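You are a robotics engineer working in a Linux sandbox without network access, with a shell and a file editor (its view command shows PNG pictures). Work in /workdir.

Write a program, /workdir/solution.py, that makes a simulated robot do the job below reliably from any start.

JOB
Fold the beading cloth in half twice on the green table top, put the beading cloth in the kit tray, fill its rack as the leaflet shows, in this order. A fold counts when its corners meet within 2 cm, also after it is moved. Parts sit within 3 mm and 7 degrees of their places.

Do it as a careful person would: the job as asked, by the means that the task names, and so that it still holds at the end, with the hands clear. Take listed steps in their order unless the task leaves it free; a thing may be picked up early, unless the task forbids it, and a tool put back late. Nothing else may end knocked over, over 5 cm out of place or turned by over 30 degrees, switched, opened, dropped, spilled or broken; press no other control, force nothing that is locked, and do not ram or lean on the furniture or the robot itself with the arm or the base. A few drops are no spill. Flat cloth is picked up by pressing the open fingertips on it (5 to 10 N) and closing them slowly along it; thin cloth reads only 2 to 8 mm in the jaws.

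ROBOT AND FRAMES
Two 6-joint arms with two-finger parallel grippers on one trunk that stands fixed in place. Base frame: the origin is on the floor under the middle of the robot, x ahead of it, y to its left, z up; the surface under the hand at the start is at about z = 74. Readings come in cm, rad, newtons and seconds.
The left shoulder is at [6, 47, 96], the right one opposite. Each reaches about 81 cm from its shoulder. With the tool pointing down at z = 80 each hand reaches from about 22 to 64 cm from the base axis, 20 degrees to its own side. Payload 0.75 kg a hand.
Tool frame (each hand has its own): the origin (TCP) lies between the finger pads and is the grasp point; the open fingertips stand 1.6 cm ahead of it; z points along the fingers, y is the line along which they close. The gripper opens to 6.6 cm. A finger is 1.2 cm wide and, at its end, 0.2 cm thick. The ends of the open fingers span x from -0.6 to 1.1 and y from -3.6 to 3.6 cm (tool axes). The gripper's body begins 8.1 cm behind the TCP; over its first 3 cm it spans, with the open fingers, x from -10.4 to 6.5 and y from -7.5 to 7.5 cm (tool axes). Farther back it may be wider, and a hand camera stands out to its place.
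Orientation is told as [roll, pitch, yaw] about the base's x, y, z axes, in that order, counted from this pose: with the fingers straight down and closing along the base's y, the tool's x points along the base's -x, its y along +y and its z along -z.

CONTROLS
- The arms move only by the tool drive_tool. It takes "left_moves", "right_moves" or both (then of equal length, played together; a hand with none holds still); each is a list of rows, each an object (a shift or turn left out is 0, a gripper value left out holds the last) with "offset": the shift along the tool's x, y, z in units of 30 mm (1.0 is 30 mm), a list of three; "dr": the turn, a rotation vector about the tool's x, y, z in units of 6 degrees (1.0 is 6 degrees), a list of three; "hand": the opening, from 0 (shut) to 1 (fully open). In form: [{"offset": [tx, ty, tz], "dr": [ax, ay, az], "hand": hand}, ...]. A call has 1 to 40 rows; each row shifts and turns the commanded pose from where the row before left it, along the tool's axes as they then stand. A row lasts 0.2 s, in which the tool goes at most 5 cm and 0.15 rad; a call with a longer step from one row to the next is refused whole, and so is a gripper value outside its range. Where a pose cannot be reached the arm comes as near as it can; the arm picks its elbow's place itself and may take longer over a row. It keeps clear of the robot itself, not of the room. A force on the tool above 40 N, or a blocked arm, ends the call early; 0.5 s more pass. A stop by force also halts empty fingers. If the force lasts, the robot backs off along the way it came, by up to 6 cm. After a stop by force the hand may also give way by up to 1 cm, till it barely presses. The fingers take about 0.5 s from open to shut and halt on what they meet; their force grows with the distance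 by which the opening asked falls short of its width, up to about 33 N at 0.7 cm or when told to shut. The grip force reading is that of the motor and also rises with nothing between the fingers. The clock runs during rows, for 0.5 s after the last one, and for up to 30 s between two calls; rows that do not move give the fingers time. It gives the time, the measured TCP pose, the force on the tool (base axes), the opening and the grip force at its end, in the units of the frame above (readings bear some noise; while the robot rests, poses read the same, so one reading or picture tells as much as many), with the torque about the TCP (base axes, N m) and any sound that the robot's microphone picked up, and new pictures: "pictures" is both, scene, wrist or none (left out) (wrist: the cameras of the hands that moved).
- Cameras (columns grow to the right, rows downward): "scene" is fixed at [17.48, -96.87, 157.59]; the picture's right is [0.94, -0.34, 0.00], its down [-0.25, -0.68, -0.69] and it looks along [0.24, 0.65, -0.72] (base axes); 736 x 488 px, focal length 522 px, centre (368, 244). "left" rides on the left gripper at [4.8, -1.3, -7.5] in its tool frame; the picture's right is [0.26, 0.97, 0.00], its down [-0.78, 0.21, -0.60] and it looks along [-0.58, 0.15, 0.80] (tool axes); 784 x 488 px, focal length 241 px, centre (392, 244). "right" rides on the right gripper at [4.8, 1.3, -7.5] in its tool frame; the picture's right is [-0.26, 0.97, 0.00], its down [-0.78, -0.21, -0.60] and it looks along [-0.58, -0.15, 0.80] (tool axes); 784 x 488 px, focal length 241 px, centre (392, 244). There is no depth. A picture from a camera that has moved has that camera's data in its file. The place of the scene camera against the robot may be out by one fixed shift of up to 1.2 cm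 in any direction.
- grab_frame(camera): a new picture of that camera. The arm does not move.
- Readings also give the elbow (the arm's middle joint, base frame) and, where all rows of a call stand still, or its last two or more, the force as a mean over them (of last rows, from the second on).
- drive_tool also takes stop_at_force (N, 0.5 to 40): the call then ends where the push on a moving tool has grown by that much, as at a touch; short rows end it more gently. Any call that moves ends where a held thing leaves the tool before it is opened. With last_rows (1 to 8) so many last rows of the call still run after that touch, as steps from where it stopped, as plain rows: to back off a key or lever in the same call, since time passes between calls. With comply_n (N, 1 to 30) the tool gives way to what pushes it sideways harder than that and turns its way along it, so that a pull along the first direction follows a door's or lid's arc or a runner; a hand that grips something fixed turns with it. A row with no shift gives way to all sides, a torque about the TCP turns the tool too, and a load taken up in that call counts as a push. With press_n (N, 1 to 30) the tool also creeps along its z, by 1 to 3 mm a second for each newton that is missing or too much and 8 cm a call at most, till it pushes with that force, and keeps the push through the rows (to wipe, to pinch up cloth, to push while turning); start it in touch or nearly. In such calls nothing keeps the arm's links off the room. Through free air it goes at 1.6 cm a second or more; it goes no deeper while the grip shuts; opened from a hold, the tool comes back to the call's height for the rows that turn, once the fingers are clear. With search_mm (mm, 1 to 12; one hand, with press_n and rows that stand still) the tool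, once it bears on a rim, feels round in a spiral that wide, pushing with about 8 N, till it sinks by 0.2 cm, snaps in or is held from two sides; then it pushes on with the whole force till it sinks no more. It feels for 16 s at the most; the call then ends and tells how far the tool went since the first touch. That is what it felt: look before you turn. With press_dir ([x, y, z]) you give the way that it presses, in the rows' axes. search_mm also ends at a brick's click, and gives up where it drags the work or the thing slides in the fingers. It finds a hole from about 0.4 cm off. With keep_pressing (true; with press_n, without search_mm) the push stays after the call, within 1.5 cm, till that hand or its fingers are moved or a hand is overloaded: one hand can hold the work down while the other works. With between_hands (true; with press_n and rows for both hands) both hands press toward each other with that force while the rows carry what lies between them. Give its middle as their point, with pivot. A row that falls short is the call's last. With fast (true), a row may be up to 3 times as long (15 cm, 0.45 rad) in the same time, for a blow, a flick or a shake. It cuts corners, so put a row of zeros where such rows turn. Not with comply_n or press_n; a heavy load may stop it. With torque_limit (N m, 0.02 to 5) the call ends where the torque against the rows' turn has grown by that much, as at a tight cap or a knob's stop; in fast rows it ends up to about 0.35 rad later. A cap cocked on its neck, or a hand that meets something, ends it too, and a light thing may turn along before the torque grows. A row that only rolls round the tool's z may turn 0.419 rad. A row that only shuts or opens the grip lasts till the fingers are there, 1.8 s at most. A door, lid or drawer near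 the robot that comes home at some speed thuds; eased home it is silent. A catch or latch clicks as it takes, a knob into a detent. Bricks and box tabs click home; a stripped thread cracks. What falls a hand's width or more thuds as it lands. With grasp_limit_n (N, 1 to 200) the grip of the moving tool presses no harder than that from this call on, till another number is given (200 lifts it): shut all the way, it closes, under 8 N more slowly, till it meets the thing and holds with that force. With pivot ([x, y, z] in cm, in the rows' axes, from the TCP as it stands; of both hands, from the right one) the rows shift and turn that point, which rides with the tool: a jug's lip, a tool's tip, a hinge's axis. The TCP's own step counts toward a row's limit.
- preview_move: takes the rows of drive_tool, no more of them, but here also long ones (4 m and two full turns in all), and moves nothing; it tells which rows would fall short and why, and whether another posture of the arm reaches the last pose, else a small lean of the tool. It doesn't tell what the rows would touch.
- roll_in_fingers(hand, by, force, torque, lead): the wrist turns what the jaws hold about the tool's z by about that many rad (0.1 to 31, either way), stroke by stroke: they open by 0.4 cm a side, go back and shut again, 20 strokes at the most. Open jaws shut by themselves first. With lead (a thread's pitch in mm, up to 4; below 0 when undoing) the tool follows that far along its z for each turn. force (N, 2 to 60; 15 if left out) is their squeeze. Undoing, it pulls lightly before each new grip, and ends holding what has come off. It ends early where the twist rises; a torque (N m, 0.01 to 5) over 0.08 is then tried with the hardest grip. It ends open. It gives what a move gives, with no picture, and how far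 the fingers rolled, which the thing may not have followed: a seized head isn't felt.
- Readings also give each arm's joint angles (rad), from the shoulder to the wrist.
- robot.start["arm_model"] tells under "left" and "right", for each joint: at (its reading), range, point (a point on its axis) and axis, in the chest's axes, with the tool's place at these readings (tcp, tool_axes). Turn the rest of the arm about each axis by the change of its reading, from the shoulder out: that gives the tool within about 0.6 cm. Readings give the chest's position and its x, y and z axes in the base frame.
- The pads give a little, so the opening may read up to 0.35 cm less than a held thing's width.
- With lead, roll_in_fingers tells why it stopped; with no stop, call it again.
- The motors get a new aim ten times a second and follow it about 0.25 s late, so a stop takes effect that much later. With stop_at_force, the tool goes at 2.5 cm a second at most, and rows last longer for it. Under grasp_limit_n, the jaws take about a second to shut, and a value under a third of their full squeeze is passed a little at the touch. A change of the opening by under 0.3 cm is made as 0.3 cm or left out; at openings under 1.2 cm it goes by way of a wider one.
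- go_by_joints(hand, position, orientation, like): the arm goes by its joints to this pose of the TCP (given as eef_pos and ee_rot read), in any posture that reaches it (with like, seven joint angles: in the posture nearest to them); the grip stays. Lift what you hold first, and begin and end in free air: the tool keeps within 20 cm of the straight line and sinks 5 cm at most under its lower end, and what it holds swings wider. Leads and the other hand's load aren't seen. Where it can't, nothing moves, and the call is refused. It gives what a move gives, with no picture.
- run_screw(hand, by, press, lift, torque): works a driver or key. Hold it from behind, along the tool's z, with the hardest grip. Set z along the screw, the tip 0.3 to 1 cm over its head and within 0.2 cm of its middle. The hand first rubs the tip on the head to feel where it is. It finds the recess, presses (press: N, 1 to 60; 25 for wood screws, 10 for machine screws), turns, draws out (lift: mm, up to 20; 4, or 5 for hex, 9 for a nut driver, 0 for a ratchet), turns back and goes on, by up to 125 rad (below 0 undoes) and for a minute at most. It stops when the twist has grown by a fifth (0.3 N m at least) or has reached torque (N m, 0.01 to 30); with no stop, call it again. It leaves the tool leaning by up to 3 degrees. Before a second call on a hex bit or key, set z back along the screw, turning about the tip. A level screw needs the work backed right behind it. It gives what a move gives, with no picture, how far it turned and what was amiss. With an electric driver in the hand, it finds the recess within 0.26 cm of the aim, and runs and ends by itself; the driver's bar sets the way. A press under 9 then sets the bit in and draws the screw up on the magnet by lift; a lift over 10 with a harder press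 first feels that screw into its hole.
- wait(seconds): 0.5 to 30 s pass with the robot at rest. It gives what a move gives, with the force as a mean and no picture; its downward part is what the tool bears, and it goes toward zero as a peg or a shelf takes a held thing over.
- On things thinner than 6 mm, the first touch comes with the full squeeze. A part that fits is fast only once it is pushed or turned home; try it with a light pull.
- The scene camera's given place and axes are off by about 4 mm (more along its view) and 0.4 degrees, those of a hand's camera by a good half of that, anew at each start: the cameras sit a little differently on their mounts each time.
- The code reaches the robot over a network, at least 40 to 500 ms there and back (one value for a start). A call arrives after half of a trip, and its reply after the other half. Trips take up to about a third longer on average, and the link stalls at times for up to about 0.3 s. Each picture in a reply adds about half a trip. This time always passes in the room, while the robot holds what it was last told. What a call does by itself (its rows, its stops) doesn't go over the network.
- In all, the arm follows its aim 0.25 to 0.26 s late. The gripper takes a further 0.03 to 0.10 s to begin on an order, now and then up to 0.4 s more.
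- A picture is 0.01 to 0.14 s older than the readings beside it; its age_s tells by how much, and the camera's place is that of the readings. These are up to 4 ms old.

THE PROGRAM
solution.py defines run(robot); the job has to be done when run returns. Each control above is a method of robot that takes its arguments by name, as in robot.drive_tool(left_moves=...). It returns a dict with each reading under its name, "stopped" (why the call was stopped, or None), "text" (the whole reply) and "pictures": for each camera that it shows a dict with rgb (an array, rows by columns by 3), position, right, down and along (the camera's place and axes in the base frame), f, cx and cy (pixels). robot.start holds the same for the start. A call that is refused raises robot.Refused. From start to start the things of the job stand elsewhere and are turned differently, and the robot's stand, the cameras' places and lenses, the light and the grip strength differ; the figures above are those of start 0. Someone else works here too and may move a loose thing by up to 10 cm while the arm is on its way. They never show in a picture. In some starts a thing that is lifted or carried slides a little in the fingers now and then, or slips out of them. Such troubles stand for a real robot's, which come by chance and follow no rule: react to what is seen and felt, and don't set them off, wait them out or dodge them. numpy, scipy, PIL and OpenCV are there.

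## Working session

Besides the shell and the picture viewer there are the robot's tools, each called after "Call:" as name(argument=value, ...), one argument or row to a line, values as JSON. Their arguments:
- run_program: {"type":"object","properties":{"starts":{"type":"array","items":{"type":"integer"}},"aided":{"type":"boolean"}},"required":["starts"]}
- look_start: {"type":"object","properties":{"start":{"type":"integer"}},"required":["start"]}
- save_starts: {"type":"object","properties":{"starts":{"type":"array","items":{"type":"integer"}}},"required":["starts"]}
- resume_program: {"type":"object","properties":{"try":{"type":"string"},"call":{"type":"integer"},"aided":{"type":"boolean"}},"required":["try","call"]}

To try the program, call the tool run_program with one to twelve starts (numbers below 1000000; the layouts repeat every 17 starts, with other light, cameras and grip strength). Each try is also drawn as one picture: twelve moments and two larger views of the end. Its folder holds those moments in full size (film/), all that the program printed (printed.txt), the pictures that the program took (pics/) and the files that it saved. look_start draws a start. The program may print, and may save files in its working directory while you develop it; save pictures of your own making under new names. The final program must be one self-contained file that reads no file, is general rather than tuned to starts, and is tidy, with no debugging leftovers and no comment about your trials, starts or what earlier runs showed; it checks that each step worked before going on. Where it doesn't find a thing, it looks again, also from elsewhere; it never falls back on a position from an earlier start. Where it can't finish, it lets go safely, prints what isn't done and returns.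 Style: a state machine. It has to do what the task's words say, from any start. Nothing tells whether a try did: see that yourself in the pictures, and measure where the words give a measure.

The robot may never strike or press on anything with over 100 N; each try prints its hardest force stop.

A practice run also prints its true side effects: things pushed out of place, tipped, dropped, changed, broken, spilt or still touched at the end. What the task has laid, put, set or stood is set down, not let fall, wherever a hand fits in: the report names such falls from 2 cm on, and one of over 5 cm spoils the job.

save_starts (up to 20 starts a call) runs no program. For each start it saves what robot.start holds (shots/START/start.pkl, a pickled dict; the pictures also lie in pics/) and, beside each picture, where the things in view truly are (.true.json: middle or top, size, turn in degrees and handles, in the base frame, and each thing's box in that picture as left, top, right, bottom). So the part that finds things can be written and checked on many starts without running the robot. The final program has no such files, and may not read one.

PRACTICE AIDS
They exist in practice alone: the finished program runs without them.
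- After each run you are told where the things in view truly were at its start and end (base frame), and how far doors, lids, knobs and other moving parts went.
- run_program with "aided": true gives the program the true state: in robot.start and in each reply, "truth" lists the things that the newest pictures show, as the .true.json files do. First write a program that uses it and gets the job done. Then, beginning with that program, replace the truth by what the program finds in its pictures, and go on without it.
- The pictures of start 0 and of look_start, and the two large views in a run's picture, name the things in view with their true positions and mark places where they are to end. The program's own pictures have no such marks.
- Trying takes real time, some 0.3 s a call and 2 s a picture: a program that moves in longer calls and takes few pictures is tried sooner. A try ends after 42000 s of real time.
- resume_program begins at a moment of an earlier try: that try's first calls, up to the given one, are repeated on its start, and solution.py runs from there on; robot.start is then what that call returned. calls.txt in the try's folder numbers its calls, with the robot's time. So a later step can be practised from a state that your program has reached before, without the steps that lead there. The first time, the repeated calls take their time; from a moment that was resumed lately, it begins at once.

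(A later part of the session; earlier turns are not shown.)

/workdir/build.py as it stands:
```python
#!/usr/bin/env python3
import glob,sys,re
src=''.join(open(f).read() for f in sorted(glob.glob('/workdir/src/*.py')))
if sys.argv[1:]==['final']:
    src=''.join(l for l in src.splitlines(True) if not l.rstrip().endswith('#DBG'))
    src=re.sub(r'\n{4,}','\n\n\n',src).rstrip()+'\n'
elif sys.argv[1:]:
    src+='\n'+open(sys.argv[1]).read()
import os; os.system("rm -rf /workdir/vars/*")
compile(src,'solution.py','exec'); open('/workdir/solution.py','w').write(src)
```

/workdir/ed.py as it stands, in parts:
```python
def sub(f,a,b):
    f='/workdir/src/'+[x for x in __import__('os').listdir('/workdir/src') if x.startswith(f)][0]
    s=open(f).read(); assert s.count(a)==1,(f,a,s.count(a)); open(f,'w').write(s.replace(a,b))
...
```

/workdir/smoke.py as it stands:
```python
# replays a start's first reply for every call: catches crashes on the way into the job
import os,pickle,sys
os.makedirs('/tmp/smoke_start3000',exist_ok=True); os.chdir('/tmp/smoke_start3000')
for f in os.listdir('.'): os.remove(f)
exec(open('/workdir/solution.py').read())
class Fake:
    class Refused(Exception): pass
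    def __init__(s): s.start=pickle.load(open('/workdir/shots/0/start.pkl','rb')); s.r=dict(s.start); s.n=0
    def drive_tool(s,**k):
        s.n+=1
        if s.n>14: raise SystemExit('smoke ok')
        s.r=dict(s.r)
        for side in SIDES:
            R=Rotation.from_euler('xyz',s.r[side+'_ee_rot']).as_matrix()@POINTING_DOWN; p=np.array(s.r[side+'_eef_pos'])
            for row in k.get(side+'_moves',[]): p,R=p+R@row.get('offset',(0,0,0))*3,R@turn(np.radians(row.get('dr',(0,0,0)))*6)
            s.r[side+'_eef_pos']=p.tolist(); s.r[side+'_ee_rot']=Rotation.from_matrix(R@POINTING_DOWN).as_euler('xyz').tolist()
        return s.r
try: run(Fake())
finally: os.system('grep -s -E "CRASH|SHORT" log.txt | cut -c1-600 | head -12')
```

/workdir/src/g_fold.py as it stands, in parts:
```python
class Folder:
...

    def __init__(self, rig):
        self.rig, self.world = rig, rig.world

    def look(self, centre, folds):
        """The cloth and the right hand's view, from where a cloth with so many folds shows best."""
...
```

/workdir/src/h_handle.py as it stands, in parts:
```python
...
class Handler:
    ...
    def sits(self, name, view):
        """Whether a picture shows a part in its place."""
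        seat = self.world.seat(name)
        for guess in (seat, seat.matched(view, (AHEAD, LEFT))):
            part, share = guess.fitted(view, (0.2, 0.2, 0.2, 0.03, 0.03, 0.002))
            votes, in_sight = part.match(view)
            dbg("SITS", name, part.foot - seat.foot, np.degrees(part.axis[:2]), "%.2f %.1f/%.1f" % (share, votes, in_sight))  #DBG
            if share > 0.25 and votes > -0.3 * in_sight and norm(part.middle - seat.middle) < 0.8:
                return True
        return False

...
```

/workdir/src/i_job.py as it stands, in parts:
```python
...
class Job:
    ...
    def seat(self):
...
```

```bash
cd /workdir && python3 - <<'E'
from ed import *
sub('h','''        seat = self.world.seat(name)
        for guess in (seat, seat.matched''','''        seat = self.world.seat(name)
        least_share, least_votes = self.PROOF.get(name, (0.25, -0.3))
        for guess in (seat, seat.matched''')
sub('h','''if share > 0.25 and votes > -0.3 * in_sight and''','''if share > least_share and votes > least_votes * in_sight and''')
sub('h','''
    def __init__(self, rig):
        self.rig, self.world = rig, rig.world
        self.known''','''    # Parts that look somewhat like their empty places need more edges and colour to count as seated.
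    PROOF = {"needle case": (0.4, 0.55), "black bobbin": (0.55, -0.3)}

    def __init__(self, rig):
        self.rig, self.world = rig, rig.world
        self.known''')
E
cp -r src src_ctx11; cat src/d_rig.py src/e_cloth.py; cat e23.py
```

```text
# ------------------------------------------------------------------- motion

class Rig:
    """Both arms, moved in true poses, and their calibrated cameras."""

    def __init__(self, robot):
        self.robot, self.reply, self.world = robot, robot.start, World()
        self.green = {side: (-0.085, -0.2) for side in SIDES}
        self.aim = {side: self.reading(side) for side in SIDES}  # the commanded poses, as read
        self.held = dict.fromkeys(SIDES)  # the part in each hand, in the tool frame
        self.calls = 0  #DBG
        self.truth = robot.start.get("truth")  #DBG

    def reading(self, side):
        R = Rotation.from_euler("xyz", self.reply[side + "_ee_rot"]).as_matrix() @ POINTING_DOWN
        return np.array(self.reply[side + "_eef_pos"]), R

    def pose(self, side):
        return self.world.true_pose(side, *self.reading(side))

    def tip(self, side):
        p, R = self.pose(side)
        return p + R[:, 2] * TIP

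    def opening(self, side):
        return self.reply[side + "_opening"]

    def row_axes(self, side, direction):
        """A true direction in the axes of the hand's rows."""
        p, R = self.pose(side)
        (a, Q), (b, _) = (self.world.read_pose(side, q, R) for q in (p, p + direction))
        return Q.T @ (b - a)

    def catch_up(self, *sides):
        """Count further moves from where the hands have got to, so that their sag is made up for."""
        for side in sides:
            self.aim[side] = self.reading(side)

    def drive(self, rows, **options):
        """Play each side's rows; returns why the arms stopped early, or None."""
        count = max(len(r) for r in rows.values())
        for first in range(0, count, 40):
            chunk = {side: (r + [{}] * (count - len(r)))[first:first + 40] for side, r in rows.items()}
            extras = {key: value for key, value in options.items() if key != "pictures" or first + 40 >= count}
            self.reply = self.robot.drive_tool(**{side + "_moves": r for side, r in chunk.items()}, **extras)
            stopped = self.reply["stopped"]
            for side, played in chunk.items():
                p, R = self.aim[side]
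                for row in played:
                    p, R = p + R @ row.get("offset", (0, 0, 0)) * 3, R @ turn(np.radians(row.get("dr", (0, 0, 0))) * 6)
                q, Q = self.reading(side)
                behind = max(norm(p - q), 15 * norm(turn_between(Q, R)))
                self.aim[side] = (q, Q) if stopped or "press_n" in options or behind > 2.5 else (p, R)
                if behind > 4.0 and "press_n" not in options:
                    stopped = stopped or f"the {side} arm fell short"
                    dbg("SHORT", side, p - q, np.degrees(turn_between(Q, R)), self.reply[side + "_joint angles"], self.reply["text"][:300].replace("\n", " "))  #DBG
            self.calls += 1  #DBG
            self.truth = self.reply.get("truth") or self.truth  #DBG
            dbg(f"  [{self.calls}] t{self.reply['t']} w{time.time() - T0:.0f} n{count}", *[f"{s[0]} {self.pose(s)[0]} {np.degrees(self.pose(s)[1][2, 1]):.2f} F{self.reply[s + '_wrist_force'][2]} T{(self.pose(s)[1].T @ self.reply[s + '_torque'])[0]:.2f} o{self.opening(s)} g{self.reply[s + '_gripper_force']}" for s in rows], *options.keys(), self.reply["stopped"] or "")  #DBG
            for side, part in self.held.items():
                if part and self.opening(side) < part.radius:
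                    self.held[side] = None
                    raise Interrupted(f"the {part.name} has slipped out")
            if stopped:
                break
        return stopped

    def rows(self, ways, step=3.5, jaw=None):
        """Rows that take the hands together through their lists of true poses.

        A pose may have the jaws' opening as a third item; jaw sets it at once.
        """
        rows = {side: [] for side in ways}
        now = {side: self.aim[side] for side in ways}
        width = {side: self.opening(side) for side in ways}
        for stage in zip(*ways.values()):
            goals = {side: self.world.read_pose(side, *pose[:2]) for side, pose in zip(ways, stage)}
            legs = {side: (p - now[side][0], now[side][1].T @ turn_between(now[side][1], R)) for side, (p, R) in goals.items()}
            count = int(max(np.ceil(max(norm(d) / step, norm(w) / min(0.14, 0.05 * step), 1)) for d, w in legs.values()))
            for (side, (d, w)), pose in zip(legs.items(), stage):
                for i in range(count):
                    R = now[side][1] @ turn(w * i / count)
                    row = {"offset": (R.T @ d / count / 3).tolist(), "dr": (np.degrees(w) / count / 6).tolist()}
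                    if len(pose) > 2:
                        row["hand"] = float(np.clip(np.interp(i + 1, [0, count], [width[side], pose[2]]) / JAW, 0, 1))
                    elif jaw is not None:
                        row["hand"] = float(np.clip(jaw / JAW, 0, 1))
                    rows[side].append(row)
                width[side] = pose[2] if len(pose) > 2 else width[side]
            now = goals
        return rows

    def move(self, ways, step=3.5, jaw=None, rest=0, **options):
        stopped = self.drive({side: r + [{}] * rest for side, r in self.rows(ways, step, jaw).items()}, **options)
        if stopped:
            raise Interrupted(stopped)

    def untangle(self, side):
        """Park an arm by its joints if its wrist has flipped over or is near a stop."""
        *_, roll, bend, twist = self.reply[side + "_joint angles"]
        if abs(roll) > 1.9 or bend < 0.3 or abs(twist) > 2.95:
            p, R = self.world.read_pose(side, *PARKED[side])
            angles = Rotation.from_matrix(R @ POINTING_DOWN).as_euler("xyz")
            self.reply = self.robot.go_by_joints(hand=side, position=p.tolist(), orientation=angles.tolist(), like=USUAL_POSTURE)
            self.catch_up(side)
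            self.calls += 1; dbg("UNTANGLED", side, self.pose(side)[0], self.reply[side + "_joint angles"], self.reply["text"][:200].replace("\n", " "))  #DBG

    def jaws(self, side, width, **options):
        return self.drive({side: [{"hand": float(np.clip(width / JAW, 0, 1))}] * 2}, **options)

    def press(self, rows, force, **options):
        """Play each side's rows, or so many still ones, while the hands press straight down."""
        down = np.mean([self.row_axes(side, -UP) for side in rows], axis=0)
        rows = {side: [{}] * r if isinstance(r, int) else r for side, r in rows.items()}
        return self.drive(rows, press_n=force, press_dir=unit(down).tolist(), **options)

    @staticmethod
    def backed_off(side, p, R, rise):
        """A pose a little above this one, from which every joint comes down the same way."""
        axes, places = arm_joints(side, p, R)
        J = np.vstack([np.cross(axes, p - places).T, axes.T])
        back = np.linalg.lstsq(J, np.r_[UP * rise, 0, 0, 0], rcond=1e-3)[0]
        back[[1, 2, 4]] = np.where(back[[1, 2, 4]] < 0, -1, 1) * np.maximum(abs(back[[1, 2, 4]]), 0.018)
        back[[0, 3, 5]] = 0.014, -0.025, 0.03
        d, w = np.split(J @ back, 2)
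        return p + d, turn(w) @ R

    def settle(self, goals, within=0.15, tries=4, rise=1.0, **options):
        """Bring the hands exactly to their true poses; returns whether they are there.

        Each try comes down the same way, so friction holds the joints back
        alike and even a very small correction is followed.
        """
        for _ in range(tries):
            backs = {side: self.backed_off(side, p, R, rise) for side, (p, R) in goals.items()}
            ways = {side: [backs[side], backs[side], goal, goal, goal] for side, goal in goals.items()}
            self.move(ways, step=2.5, **options)
            self.catch_up(*goals)
            dbg("     settle", {s[0]: (p - self.pose(s)[0], np.degrees(turn_between(self.pose(s)[1], R))) for s, (p, R) in goals.items()})  #DBG
            goals = {side: (p, R) for side, (p, R) in goals.items()
                     if max(norm(p - self.pose(side)[0]), 20 * norm(turn_between(self.pose(side)[1], R))) > within}
            if not goals:
                return True
        return False

    def view(self, side, refit=True, learn=True):
        """The hand's picture in the last reply, with the held part and the hand's pose fitted to it."""
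        if side not in self.reply["pictures"]:
            raise Interrupted("no picture came")
        view = View(self.reply["pictures"][side], self.green[side])
        self.green[side] = view.green
        view.centre, view.axes = self.world.mount[side]
        for sign in (1, -1):
            for hull in FINGER_HULLS:
                outline = np.round(view.pixel(place_finger(hull, self.opening(side), sign))).astype(np.int32)
                cv2.fillConvexPoly(view.blind, cv2.convexHull(outline), 1)
        view.blind = cv2.dilate(view.blind, np.ones((5, 5), np.uint8))
        fingers = np.packbits(view.blind)  #DBG
        if self.held[side]:
            view.slid = not self.held[side].trace(view) > (0.85 if refit else 0.45) * self.held[side].score > 0
            dbg("     held?", "%.2f of %.2f" % (self.held[side].trace(view), self.held[side].score))  #DBG
            if view.slid and refit:
                self.held[side] = in_the_jaws(self.held[side], view)
            self.held[side].cover(view, 0.08)
        view.tool = self.pose(side)
        view.centre, view.axes = self.world.camera(side, *view.tool)
        if self.world.table_found:
            blind = view.blind.copy()
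            for part in self.world.on_rack():
                part.cover(view, 0.25)
            self.world.locate(side, view, *self.reading(side), learn)
            view.blind = blind
            dbg("     view", side, getattr(view, "fit", [0] * 3)[:3], view.rack_fit, "%.2f" % view.tray_share, view.surprise[:3], np.degrees(view.surprise[3:6]), view.surprise[9:])  #DBG
        pickle.dump(dict(side=side, pic=self.reply["pictures"][side], centre=view.centre, axes=view.axes, tool=view.tool, blind=fingers, opening=self.opening(side), reading=self.reading(side), truth=self.truth, world=self.world.__dict__, held=self.held[side] and self.held[side].__dict__, fit=getattr(view, "fit", None)), open(f"v{self.calls:03d}_{side}.pkl", "wb"))  #DBG
        return view

    def look(self, ways, **options):
        """Move, come to rest and return each moved hand's view."""
        self.move(ways, pictures="wrist", **{"rest": 2, **options})
        return {side: self.view(side) for side in ways}

# -------------------------------------------------------------------- cloth

class Cloth:
    """The cloth's outline on a level surface, put together from some pictures.

    Its corners run near left, near right, far right, far left.
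    """

    CELL = 0.15

    def __init__(self, views, centre, z=TABLE_Z + 0.1, span=42.0):
        grid = level_grid(centre[:2] - span, centre[:2] + span, self.CELL, z)
        orange, weight = np.zeros((2,) + grid.shape[:2], np.float32)
        for view in views:
            value, seen = view.from_above(view.is_cloth(), grid)
            dark, _ = view.from_above(view.rgb.max(axis=2) < 0.22 * view.level, grid)
            sharpness = seen * (dark < 0.1) * ((view.centre[2] - z) / norm(grid - view.centre) ** 2) ** 4
            orange += value * sharpness
            weight += sharpness
        mask = cv2.morphologyEx((orange > 0.5 * weight).astype(np.uint8), cv2.MORPH_CLOSE, np.ones((7, 7), np.uint8))
        mask = cv2.morphologyEx(mask, cv2.MORPH_OPEN, np.ones((3, 3), np.uint8))
        outlines = cv2.findContours(mask, cv2.RETR_EXTERNAL, cv2.CHAIN_APPROX_NONE)[0]
        outline = max(outlines, key=cv2.contourArea, default=np.zeros((1, 1, 2), np.int32))
        self.area = cv2.contourArea(outline) * self.CELL ** 2
        j, i = outline[:, 0].T
        self.edge = grid[i, j]
        self.clear = cv2.erode((weight > 0).astype(np.uint8), np.ones((7, 7), np.uint8))[i, j] > 0
        self.mask, self.grid = mask, grid  #DBG
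        yaw = wrap(-np.radians(cv2.minAreaRect(outline)[2]), np.pi / 2)
        self.ahead, self.left = toward(yaw), toward(yaw + np.pi / 2)
        found = [self.corner(a * self.ahead, b * self.left) for a, b in ((-1, 1), (-1, -1), (1, -1), (1, 1))]
        self.corners, self.sure = (np.array(column) for column in zip(*found))
        self.centre = self.corners.mean(axis=0)
        self.size = np.array([np.ptp(self.edge @ self.ahead), np.ptp(self.edge @ self.left)])

    @property
    def folds(self):
        """How often the cloth is folded, going by its outline; None where that is unclear."""
        for folds, sides in enumerate(((1.0, 1.0), (0.5, 1.0), (0.5, 0.5))):
            due = CLOTH_SIDE * np.array(sides)
            if (abs(np.sort(self.size) - due) < 2.0 + 0.08 * due).all() and self.area > 0.78 * due.prod():
                return folds
        return None

    @property
    def neat(self):
        """Whether it is a packet from which no layer juts out."""
        return self.folds == 2 and self.area < 1.07 * (CLOTH_SIDE / 2) ** 2

    def tucked(self, side):
        """How much shorter than it should be the open cloth's left or right edge looks."""
        near = SIDES.index(side)
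        return CLOTH_SIDE - norm(self.corners[3 - near] - self.corners[near])

    def ear(self, view):
        """Which corner of a packet lies turned back, so that its border lines run crooked: near, far or None."""
        local = level_grid((0.5, 0.5), (14.0, 14.0), 0.1, 0.0)
        grid = self.corners[0] + local[..., :1] * self.ahead - local[..., 1:2] * self.left
        pale, seen = view.from_above(np.log(view.rgb[..., 2] + 10), grid)
        line = (cv2.morphologyEx(pale, cv2.MORPH_TOPHAT, np.ones((9, 9), np.uint8)) > 0.3) & seen
        for corner, band in (("near", line[:70, 48:].T), ("far", line[45:, 3:125])):
            rows = np.flatnonzero(band.any(axis=1))
            if len(rows) > 20:
                inmost = band[rows, ::-1].argmax(axis=1)
                astray = abs(inmost - np.polyval(np.polyfit(rows, inmost, 2), rows)) > 4
                if astray.sum() > 3 or rows[-1] - len(rows) > 6:
                    return corner
        return None

    def corner(self, a, b):
        """The corner between the edges that face a and b, and whether both are in plain sight there."""
        tip = self.edge[np.argmax(self.edge @ (a + b))]
        u, v = (self.edge - tip) @ a, (self.edge - tip) @ b
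        lines = []
        for across, along in ((u, v), (v, u)):
            near = self.clear & (along < -0.5) & (along > -4.0) & (abs(across) < -0.6 * along)
            if near.sum() < 12:
                return tip, False
            lines.append(np.polyfit(along[near], across[near], 1))
        shift = np.linalg.solve([[1.0, -lines[0][0]], [-lines[1][0], 1.0]], [lines[0][1], lines[1][1]])
        return (tip + shift[0] * a + shift[1] * b, True) if norm(shift) < 0.8 else (tip, False)

    def rim(self, through, direction):
        """Where the line through a point leaves the cloth in this direction."""
        off = abs((self.edge - through) @ np.cross(UP, direction))
        return through + direction * ((self.edge[off < off.min() + 1.0] - through) @ direction).max()
import os
START=int(os.getcwd().split('start')[-1])
if START>=3000 and START<4000:
    VICTIMS=[('red tube','purple bobbin'),('needle case','wax'),('green tube','black bobbin'),('blue tube','needle case')][START%4]
    _pick=Job.pick; DONE=set()
    def pick(self):
        name=self.part; h,rig=self.handler,self.rig
        side=h.pick(name)
        if side and name in VICTIMS and name not in DONE:
            DONE.add(name); p,R=rig.pose(side)
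            spot=at_height(p,TABLE_Z) if START%2 else h.clear_spots()[0]+LEFT*8
            poses=[]
            for yaw in np.radians(np.arange(0,360,15)):
                Q=attitude(yaw,np.radians(58),yaw+np.pi); poses.append((spot+UP*7.0,Q))
                Q=attitude(yaw,np.radians(58),yaw); poses.append((spot+UP*7.0,Q))
            pose=h.easiest(side,poses,4,name)
            dbg('KNOCK',name,pose is not None)
            if pose:
                h.travel(side,*pose); rig.held[side]=None; rig.jaws(side,JAW); rig.drive({side:[{}]*8})
        return State.NEXT_PART
    Job.pick=pick
```

```bash
cd /workdir && cat src/b_view.py src/c_world.py
```

```text
# ----------------------------------------------------------------- pictures

def sample(image, uv):
    """Bilinear samples of an image at an array of pixel positions."""
    uv = np.asarray(uv, np.float32)
    flat = uv.reshape(uv.shape[0], -1, 2)
    out = cv2.remap(image, flat[..., 0], flat[..., 1], cv2.INTER_LINEAR, borderMode=cv2.BORDER_REPLICATE)
    return out.reshape(uv.shape[:-1] + image.shape[2:])


def scan(image, uv, normal, reach):
    """Find the steepest rise of an image along each normal, within reach pixels.

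    For a colour image it is the steepest change.  Returns offsets and strengths.
    """
    reach = np.broadcast_to(reach, len(uv))[:, None]
    far = np.ceil(reach.max()) + 1.5
    s = np.arange(-far, far + 0.1, 0.5)
    along = normal[:, None, ::-1] * [-1, 1]
    line = uv[:, None] + normal[:, None] * s[None, :, None]
    profile = sum(sample(image, line + k * along) for k in (-1, 0, 1)) / 3
    rise, s = profile[:, 4:] - profile[:, :-4], s[2:-2]
    if rise.ndim == 3:
        rise = norm(rise)
    best = np.argmax(rise * (1 - 0.4 * (s / reach) ** 2) * (abs(s) <= reach), axis=1).clip(1, len(s) - 2)
    a, b, c = (rise[np.arange(len(uv)), best + k] for k in (-1, 0, 1))
    shift = np.clip(0.5 * (a - c) / np.minimum(a - 2 * b + c, -1e-6), -1, 1)
    return s[best] + 0.5 * shift, b * ((b >= a) & (b >= c))


class View:
    """A picture with its camera's pose and its colours measured against the table's green."""

    def __init__(self, picture, green=(-0.085, -0.2)):
        self.lens = np.array([picture["f"], picture["cx"] - 0.5, picture["cy"] - 0.5])
        self.centre = np.array(picture["position"], float)
        self.axes = np.array([picture["right"], picture["down"], picture["along"]], float).T
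        self.rgb = cv2.GaussianBlur(picture["rgb"].astype(np.float32), (0, 0), 0.7)
        log = np.log(self.rgb + 10)
        red, blue = log[..., 0] - log[..., 1], log[..., 2] - log[..., 1]
        for width in (0.1, 0.05):
            table = (abs(red - green[0]) < 0.7 * width) & (abs(blue - green[1]) < width) & (self.rgb[..., 1] > 70)
            if table.sum() > 3000:
                green = (float(np.median(red[table])), float(np.median(blue[table])))
        self.green = green
        self.level = float(np.median(self.rgb[..., 1][table])) if table.sum() > 3000 else 170.0
        self.glare = np.clip((self.rgb[..., 0] - 244) / 9, 0, 1)  # where the red is clipped, it is truly stronger
        self.red, self.blue, self.light = red - green[0] + 0.12 * self.glare, blue - green[1], log.mean(axis=2)
        self.tint = np.minimum(np.hypot(self.red, 0.7 * self.blue), 0.2)
        self.blind = np.zeros(red.shape, np.uint8)
        self.slid = False  # whether the held part shows elsewhere than before
        self.rack_fit, self.tray_share = 0, 0.0  # how many hole edges, and what share of the tray's, were found

    def pixel(self, points):
        return project(points, self.centre, self.axes, self.lens)

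    def on_plane(self, uv, z):
        """Where the rays of these pixels meet the level plane at height z."""
        uv = np.asarray(uv, float)
        ray = np.concatenate([(uv - self.lens[1:]) / self.lens[0], np.ones(uv.shape[:-1] + (1,))], -1) @ self.axes.T
        return self.centre + ray * (z - self.centre[2]) / np.minimum(ray[..., 2:], -1e-3)

    def open_at(self, uv):
        """Which pixels lie in the picture and clear of the fingers."""
        u, v = np.round(uv[..., 0]).astype(int), np.round(uv[..., 1]).astype(int)
        rows, columns = self.blind.shape
        inside = (u > 2) & (u < columns - 3) & (v > 2) & (v < rows - 3)
        return inside & (self.blind[v.clip(0, rows - 1), u.clip(0, columns - 1)] == 0)

    def sees(self, points):
        return self.open_at(self.pixel(points)) & ((points - self.centre) @ self.axes[:, 2] > 1.5)

    def edge_normals(self, points, tangents):
        """Pixels of edge points and the normals to their left in the picture."""
        uv = self.pixel(points)
        along = unit(self.pixel(points + 0.01 * tangents) - uv)
        return uv, along[:, ::-1] * [1, -1]

    def from_above(self, image, grid):
        """An image resampled at a grid of points, and where the grid is in sight."""
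        return sample(image.astype(np.float32), self.pixel(grid)), self.sees(grid)

    def is_table(self):
        return (self.tint < 0.075) & (self.rgb[..., 1] > 0.25 * self.level)

    def is_cloth(self):
        """Orange that is deeper than the tray's wood; a sheen on the cloth lowers the bar for bright pixels."""
        r, b = self.red, self.blue
        orange, depth = (r > 0.33) & (b < -0.2 + 0.11 * self.glare) & (r + b < 0.55) & (r + b > -0.2), r - b
        body = cv2.erode((orange & (depth > 0.6)).astype(np.uint8), np.ones((9, 9), np.uint8)) > 0
        usual = np.median(depth[body]) if body.sum() > 500 else 1.25
        return orange & (depth > np.where(self.rgb[..., 0] < 0.9 * self.level, 0.78, 0.445 + 0.22 * usual - 0.08 * self.glare))

    def is_wood(self):
        r, b = self.red, self.blue
        return (r > 0.085) & (r < 0.4) & (b < 0.08 + 0.08 * self.glare) & (self.rgb[..., 1] > 0.4 * self.level)

    @cached_property
    def looks(self):
        """For each look that a part can have: 1 where a pixel has it, down to -1 where it has not."""
        r, b = self.red, self.blue
        bright = np.log((self.rgb.max(axis=2) + 10) / (self.level + 10))
        shade, ochre = self.is_table() & (bright < -0.2), (r > 0.08) & (r < 0.42 + 0.12 * self.glare)
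        tests = {  # the plain colour, then what a glint or the glass makes of it
            "red": ((r > 0.62) & (b > -0.12), (r > 0.28) & (b > 0.05) & (b < 0.3)),
            "green": ((r < -0.25) & (b < -0.12) & (bright > -0.8), (r < -0.09) & (b < -0.02)),
            "blue": ((b > 0.38) & (r < 0.05) & (bright > -0.8), (b > 0.3) & (r < 0.05)),
            "purple": ((r > 0.18) & (b > 0.3), False),
            "yellow": ((b < -0.3) & ochre, (b < -0.17) & ochre & (bright > 0)),
            "white": ((r > 0.05) & (r < 0.2) & (b > 0.02) & (b < 0.25) & (bright > -0.7) | (self.rgb.min(axis=2) > 235), False),
            "black": ((bright < -1.0) & (abs(r) < 0.2) & (abs(b) < 0.22), False),
            "brown": ((r > 0.08) & (r < 0.6) & (b > -0.4) & (b < 0.17) & (bright < -0.3),
                      (r > 0.12) & (r < 0.6) & (abs(b) < 0.17) & (bright < 0.05)),
            "red beads": ((r > 0.06) & (abs(b) < 0.25), False),
            "green beads": ((r < -0.05) & (b < -0.03), False),
            "blue beads": ((b > 0.05) & (r < 0.06), False)}
        looks = {}
        for look, (plain, faint) in tests.items():
            mirrors = shade & (look == "brown" or look.endswith("beads"))
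            looks[look] = np.select([plain, faint & ~plain, mirrors], [1.0, 0.5, -0.15], -1.0).astype(np.float32)
        return looks


def level_grid(low, high, cell, z):
    """Points of a level grid, rows along x and columns along y."""
    x, y = np.meshgrid(np.arange(low[0], high[0], cell), np.arange(low[1], high[1], cell), indexing="ij")
    return np.stack([x, y, np.full(x.shape, z)], axis=-1)


def place_finger(points, opening, sign):
    return (points + [0.0, opening / 2, 0.0]) * [1.0, sign, 1.0]


def mounted_camera(side, error):
    """A hand camera's place and axes in the tool frame, given the error of its mount."""
    mirror = np.array([1.0, -SIGN[side], 1.0])
    axes = mirror[:, None] * CAMERA_AXES * [mirror[1], 1.0, 1.0]
    return CAMERA_AT * mirror + error[:3], turn(error[3:]) @ Rotation.from_matrix(axes).as_matrix()


def fit_mount(side, shots):
    """The error of a camera's mount, from the finger edges in (view, opening) pairs."""
    error = np.zeros(6)
    precision = np.diag(np.array([0.2, 0.2, 0.2, 0.003, 0.003, 0.003]) ** -2.0)
    for reach in (14, 9, 5, 3, 2):
        found = []
        for view, opening in shots:
            view.centre, view.axes = mounted_camera(side, error)
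            for sign in (1, -1):
                edges = place_finger(FINGER_EDGES, opening, sign)
                for a, b in (*edges, edges[:, 0]):
                    points, tangents = segment(a, b, int(3 + 4 * norm(b - a)))
                    uv, normal = view.edge_normals(points, tangents)
                    normal *= np.sign(normal[0] @ (uv[0] - view.pixel(edges.mean(axis=(0, 1)))))
                    offset, strength = scan(np.log(view.rgb.mean(axis=2) + 40), uv, normal, reach)
                    found.append(np.hstack([points, uv + normal * offset[:, None], normal])[strength > 0.15])
        points, uv, normal = np.split(np.vstack(found), [3, 5], axis=1)
        error, _ = robust_fit(
            lambda e: ((project(points, *mounted_camera(side, e), shots[0][0].lens) - uv) * normal).sum(axis=1),
            error, np.zeros(6), precision, reach / 4)
    return error


# -------------------------------------------------------------- calibration

class World:
    """Kalman filter over both arms' errors and the poses of the table and the tray."""

    ARM_SPREAD = np.array([0.045] * 6 + [0.008] * 4 + [0.4] * 3 + [0.25] * 9)
    PLAY = np.array([0.12, 0.12, 0.1, 0.004, 0.004, 0.004])  # what no model of the arm foretells

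    def __init__(self):
        n = len(self.ARM_SPREAD)
        self.slots = {"left": slice(0, n), "right": slice(n, 2 * n)}
        self.state = np.zeros(2 * n + 6)
        self.spread = np.diag(np.r_[self.ARM_SPREAD, self.ARM_SPREAD, 4.0, 4.0, 0.06, 1.0, 1.0, 0.04] ** 2)
        self.mount = {side: mounted_camera(side, np.zeros(6)) for side in SIDES}
        self.table_found = self.tray_found = False
        self.filled = set()  # the parts that sit in the rack
        self.rest = {side: np.zeros(6) for side in SIDES}  # the play that each hand's last picture showed
        for side in SIDES:  # the TCP is known to be read nearly right
            A = np.zeros((3, len(self.state)))
            A[:, self.slots[side]] = self.error_terms(side, np.array([40.0, 20.0 * SIGN[side], 85.0]), attitude(0))[:3]
            gain = self.spread @ A.T @ np.linalg.inv(A @ self.spread @ A.T + 0.5 ** 2 * np.eye(3))
            self.spread -= gain @ A @ self.spread

    @property
    def table(self):
        return self.state[-6:-3]

    @property
    def tray(self):
        return self.state[-3:]

    @staticmethod
    def error_terms(side, p, R):
        """How joint offsets, sag and a smooth position error shift and turn the tool."""
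        axes, places = arm_joints(side, p, R)
        joints = np.vstack([np.cross(axes, p - places).T, axes.T])
        weight = p - 10 * R[:, 2] - 4 * R[:, 0]
        load = (np.cross(weight - places, -UP) * axes).sum(axis=1) / [1, 45, 30, 5, 5, 1]
        where = (p - [40.0, 20.0 * SIGN[side], 85.0]) / 20
        field = np.kron(np.r_[1.0, where], np.eye(3))
        return np.hstack([joints, (joints * load)[:, 1:5], np.vstack([field, 0 * field])])

    def error(self, side, p, R):
        return self.error_terms(side, p, R) @ self.state[self.slots[side]] + self.rest[side]

    def true_pose(self, side, p, R):
        e = self.error(side, p, R)
        return p + e[:3], turn(e[3:]) @ R

    def read_pose(self, side, p, R):
        """The reading at which the tool truly has this pose."""
        q, Q = p, R
        for _ in range(2):
            e = self.error(side, q, Q)
            q, Q = p - e[:3], turn(-e[3:]) @ R
        return q, Q

    def camera(self, side, p, R):
        centre, axes = self.mount[side]
        return p + R @ centre, R @ axes

    def on_table(self, points, margin=0.0):
        return (abs(into_frame(self.table, points)[..., :2]) < TABLE_HALF - margin).all(axis=-1)

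    def in_tray(self, points, margin=0.0):
        local = into_frame(self.tray, points)
        return (abs(local[..., 0] - TRAY_LENGTH / 2) < TRAY_LENGTH / 2 + margin) & (abs(local[..., 1]) < TRAY_HALF + margin)

    def floor(self, points):
        """The height of what lies under points: the table, the rack, the tray's rim or its floor."""
        local = into_frame(self.tray, points)
        well = (abs(local[..., :2] - WELL) < WELL_HALF).all(axis=-1)
        return np.select([~self.in_tray(points), well, local[..., 0] < RACK_DEPTH], [TABLE_Z, TRAY_FLOOR_Z, RACK_Z], RIM_Z)

    def set_tray(self, pose):
        self.state[-3:] = pose
        self.spread[-3:, :] = self.spread[:, -3:] = 0.0
        self.spread[-3:, -3:] = np.diag([0.7, 0.7, 0.025]) ** 2
        self.tray_found = True

    def doubt_tray(self, shift):
        """Allow for the tray having slid by about this much."""
        self.spread[-3:, -3:] += np.diag([shift, shift, shift / 25]) ** 2

    def seat(self, name):
        """A part as it sits in its place."""
        return Part(name, from_frame(self.tray, [RACK_X, *SEATS[name][:2]]))

    def on_rack(self):
        """All that stands up from the rack."""
        pin = Part("pin", from_frame(self.tray, [RACK_X, PIN_Y, RACK_Z]))
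        return [pin] + [self.seat(name) for name in self.filled] if self.tray_found else []

    def edges(self, view):
        """Known edges as (kind, points, tangents) in their own frames, outside to the left."""
        (x, y), z = TABLE_HALF, TABLE_Z - 0.1
        eye = into_frame(self.table, view.centre)
        out = [("table", *segment((-x, y, z), (x, y, z), 50)), ("table", *segment((x, -y, z), (-x, -y, z), 50)),
               ("seam", *segment((x, y, z), (x, -y, z), 80))]
        if eye[0] > -x:
            out.append(("table", *segment((-x, -y, z), (-x, y, z), 120)))
        if self.tray_found:
            eye, w = into_frame(self.tray, view.centre), TRAY_HALF
            near = RACK_Z if eye[0] > 0 else TABLE_Z
            out.append(("tray", *segment((0, -w, near), (0, w, near), 30)))
            for s in (1, -1):
                if s * eye[1] < w:
                    for a, b, top in ((0, RACK_DEPTH, RACK_Z), (RACK_DEPTH + 1, TRAY_LENGTH, RIM_Z)):
                        out.append(("tray", *segment(*[(a, s * w, top), (b, s * w, top)][::s], int(b - a))))
            for name, (y, radius) in HOLES.items():
                if name not in self.filled:
                    points, tangents = circle(np.array([RACK_X, y, RACK_Z]), radius)
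                    out.append(("hole", points, -tangents))
        return out

    def locate(self, side, view, p, R, learn):
        """Fit a picture's true tool pose to the known edges; view.tool gets it, and the calibration may learn from it."""
        A = np.zeros((12, len(self.state)))
        A[:6, self.slots[side]] = self.error_terms(side, p, R)
        A[6:, -6:] = np.eye(6)
        mean = A @ self.state
        prior = A @ self.spread @ A.T + np.diag(np.r_[self.PLAY, np.zeros(6)] ** 2)
        precision = np.linalg.inv(prior)

        def pixels(z, points, on_tray):
            placed = np.where(on_tray[:, None], from_frame(z[9:], points), from_frame(z[6:9], points))
            return project(placed, *self.camera(side, p + z[:3], turn(z[3:6]) @ R), view.lens)

        def settle(z):
            view.tool = (p + z[:3], turn(z[3:6]) @ R)
            view.centre, view.axes = self.camera(side, *view.tool)

        z, spread, information = mean, prior, np.zeros((12, 12))
        settle(z)
        edges = self.edges(view)
        kinds = np.concatenate([[kind] * len(points) for kind, points, _ in edges])
        points, tangents = (np.vstack([edge[k] for edge in edges]) for k in (1, 2))
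        on_tray = (kinds == "tray") | (kinds == "hole")
        for least in (4.0, 4.0, 3.0, 2.5, 2.0):
            uv = pixels(z, points, on_tray)
            normal = unit(pixels(z, points + 0.01 * tangents, on_tray) - uv)[:, ::-1] * [1, -1]
            J = np.array([((pixels(z + d, points, on_tray) - uv) * normal).sum(axis=1) for d in np.eye(12) * 1e-5]).T / 1e-5
            reach = least + 3 * np.sqrt(((J @ spread) * J).sum(axis=1))
            placed = np.where(on_tray[:, None], from_frame(z[9:], points), from_frame(z[6:9], points))
            span = view.lens[0] / norm(placed - view.centre)
            usable = view.sees(placed) & (reach < np.where(kinds == "hole", 1.3 * span, np.where(on_tray, 45, 150)))
            found, hit = self.find_edges(view, kinds, uv, normal, np.minimum(reach, 70), usable)
            if hit.sum() < 12:
                break
            scale = np.maximum(reach[hit] / 4, 0.7)
            for shrink in (2.0, 1.0, 0.5):
                z, information = robust_fit(
                    lambda x: ((pixels(x, points[hit], on_tray[hit]) - found[hit]) * normal[hit]).sum(axis=1),
                    z, mean, precision, np.maximum(scale * shrink, 0.7), rounds=2)
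            information *= 0.25  # neighbouring edge points share their errors
            spread = np.linalg.inv(precision + 0.3 * information)
            settle(z)
            close = hit & (abs(((pixels(z, points, on_tray) - found) * normal).sum(axis=1)) < 1.2)
            view.rack_fit = int((close & (kinds == "hole")).sum())
            view.tray_share = (close & on_tray).sum() / max((view.sees(placed) & on_tray).sum(), 1)
            view.fit = (int(close.sum()), int(hit.sum()), int(usable.sum()), found[close], found[hit & ~close])  #DBG
        view.z, view.info, view.surprise = z, information, z - mean  #DBG
        if learn:
            gain = self.spread @ A.T @ precision
            self.state = self.state + gain @ (z - mean)
            self.spread = self.spread - gain @ (prior - np.linalg.inv(precision + information)) @ gain.T
            self.rest[side] = z[:6] - A[:6] @ self.state

    @staticmethod
    def find_edges(view, kinds, uv, normal, reach, usable):
        """Search across each edge for the change of colour that belongs to its kind."""
        found, hit = uv.copy(), np.zeros(len(uv), bool)
        looks = {"table": (view.tint, 0.035), "seam": (view.blue.clip(0, 0.3), 0.045),
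                 "tray": (-view.red.clip(0, 0.25), 0.04), "hole": (view.light, 0.15)}
        table, cloth = view.is_table().astype(np.float32), view.is_cloth().astype(np.float32)
        for kind, (image, least) in looks.items():
            i = np.flatnonzero(usable & (kinds == kind))
            if len(i) == 0:
                continue
            offset, strength = scan(image, uv[i], normal[i], reach[i])
            found[i] = uv[i] + normal[i] * offset[:, None]
            aside = (2.5 if kind == "hole" else 4.0) * normal[i]
            inner, outer = found[i] - aside, found[i] + aside
            good = (strength > least) & view.open_at(inner) & view.open_at(outer)
            good &= (sample(cloth, inner) < 0.5) | (kind == "hole")
            if kind == "table":
                good &= (sample(table, inner) > 0.5) & (sample(table, outer) < 0.5) & (sample(cloth, outer) < 0.5)
                good &= sample(view.rgb[..., 1], outer) < 248
            elif kind == "seam":
                good &= (sample(table, inner) > 0.5) & (sample(view.blue, outer) > 0.12) & (sample(view.red, outer) < 0.04)
            elif kind == "tray":
                good &= sample(view.red, outer) < 0.07
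            else:
                good &= sample(view.is_wood().astype(np.float32), outer) + (sample(view.rgb[..., 1], outer) > 240) > 0.5
            hit[i] = good
        return found, hit

    def find_table(self, views):
        """Lay the table's rectangle over the green that the pictures show."""
        cell = 1.0
        grid = level_grid((-30, -130), (150, 130), cell, TABLE_Z)
        votes = np.zeros(grid.shape[:2], np.float32)
        for view in views:
            green, seen = view.from_above(view.is_table(), grid)
            unclear = (view.rgb.max(axis=2) < 0.35 * view.level) | (view.rgb[..., 1] > 248) | view.is_cloth()
            votes += seen * (green - 0.4 * (1 - green) * (1 - view.from_above(unclear, grid)[0]))
        size = np.round(2 * TABLE_HALF / cell).astype(int)
        score = cv2.boxFilter(votes, -1, (int(size[1]), int(size[0])), normalize=False, borderType=cv2.BORDER_CONSTANT)
        if score.max() < 400:
            return False
        best = score > score.max() - 10
        self.state[-6:-3] = np.r_[grid[best].mean(axis=0)[:2], 0.0]
        self.table_found = True
        return True

    def search_tray(self, views):
        """The poses at which the tray's outline best covers the wood on the table, the likeliest first."""
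        cell, peaks, poses = 0.4, [], []
        local = level_grid((-3, -TRAY_HALF - 3), (TRAY_LENGTH + 3, TRAY_HALF + 3), cell, RIM_Z)
        inside = (abs(local[..., 0] - TRAY_LENGTH / 2) < TRAY_LENGTH / 2) & (abs(local[..., 1]) < TRAY_HALF)
        template = np.where(inside, 1.0, -1.5).astype(np.float32)
        for y, radius in HOLES.values():
            template[np.hypot(local[..., 0] - RACK_X, local[..., 1] - y) < radius] = -3.0
        wood = [(view.is_wood() & (view.rgb[..., 0] > 0.8 * view.level)) * 1.0 - view.is_table() for view in views]
        for yaw in self.table[2] + np.radians(np.arange(-24, 25, 2)):
            grid = from_frame((*self.table[:2], yaw), level_grid((-40, -68), (40, 68), cell, RIM_Z))
            votes = np.mean([np.multiply(*view.from_above(image, grid)) for view, image in zip(views, wood)], axis=0)
            score = cv2.matchTemplate(votes * self.on_table(grid), template, cv2.TM_CCORR) * cell ** 2
            for i, j in np.argwhere((score == cv2.dilate(score, np.ones((41, 41), np.uint8))) & (score > 60)):
                peaks.append((score[i, j], np.r_[(grid[i, j] - turn(UP * yaw) @ local[0, 0])[:2], yaw]))
        for score, pose in sorted(peaks, key=lambda peak: -peak[0]):
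            if all(norm((pose - other)[:2]) > 10 for other in poses):
                poses.append(pose)
                dbg("tray score", round(score), pose)  #DBG
        return poses[:4]
```

```bash
cd /workdir && ./build.py e23.py && python3 lint.py; OMP_NUM_THREADS=1 python3 smoke.py 2>&1 | tail -3; du -sh . ; df -h . | tail -1
```

```text
unused ['info', 'pairs', 'why']
unused local pick {'R'}
long [1929]
Stopping: the step 'find tray' keeps failing.
Not done: fold the cloth twice with its corners together, put the cloth in the tray, put the red tube in the rack, put the green tube in the rack, put the blue tube in the rack, put the needle case in the rack, put the purple bobbin in the rack, put the black bobbin in the rack, put the wax in the rack.
3.6G	.
/dev/vda        252G  5.2G   76G   7% /
```

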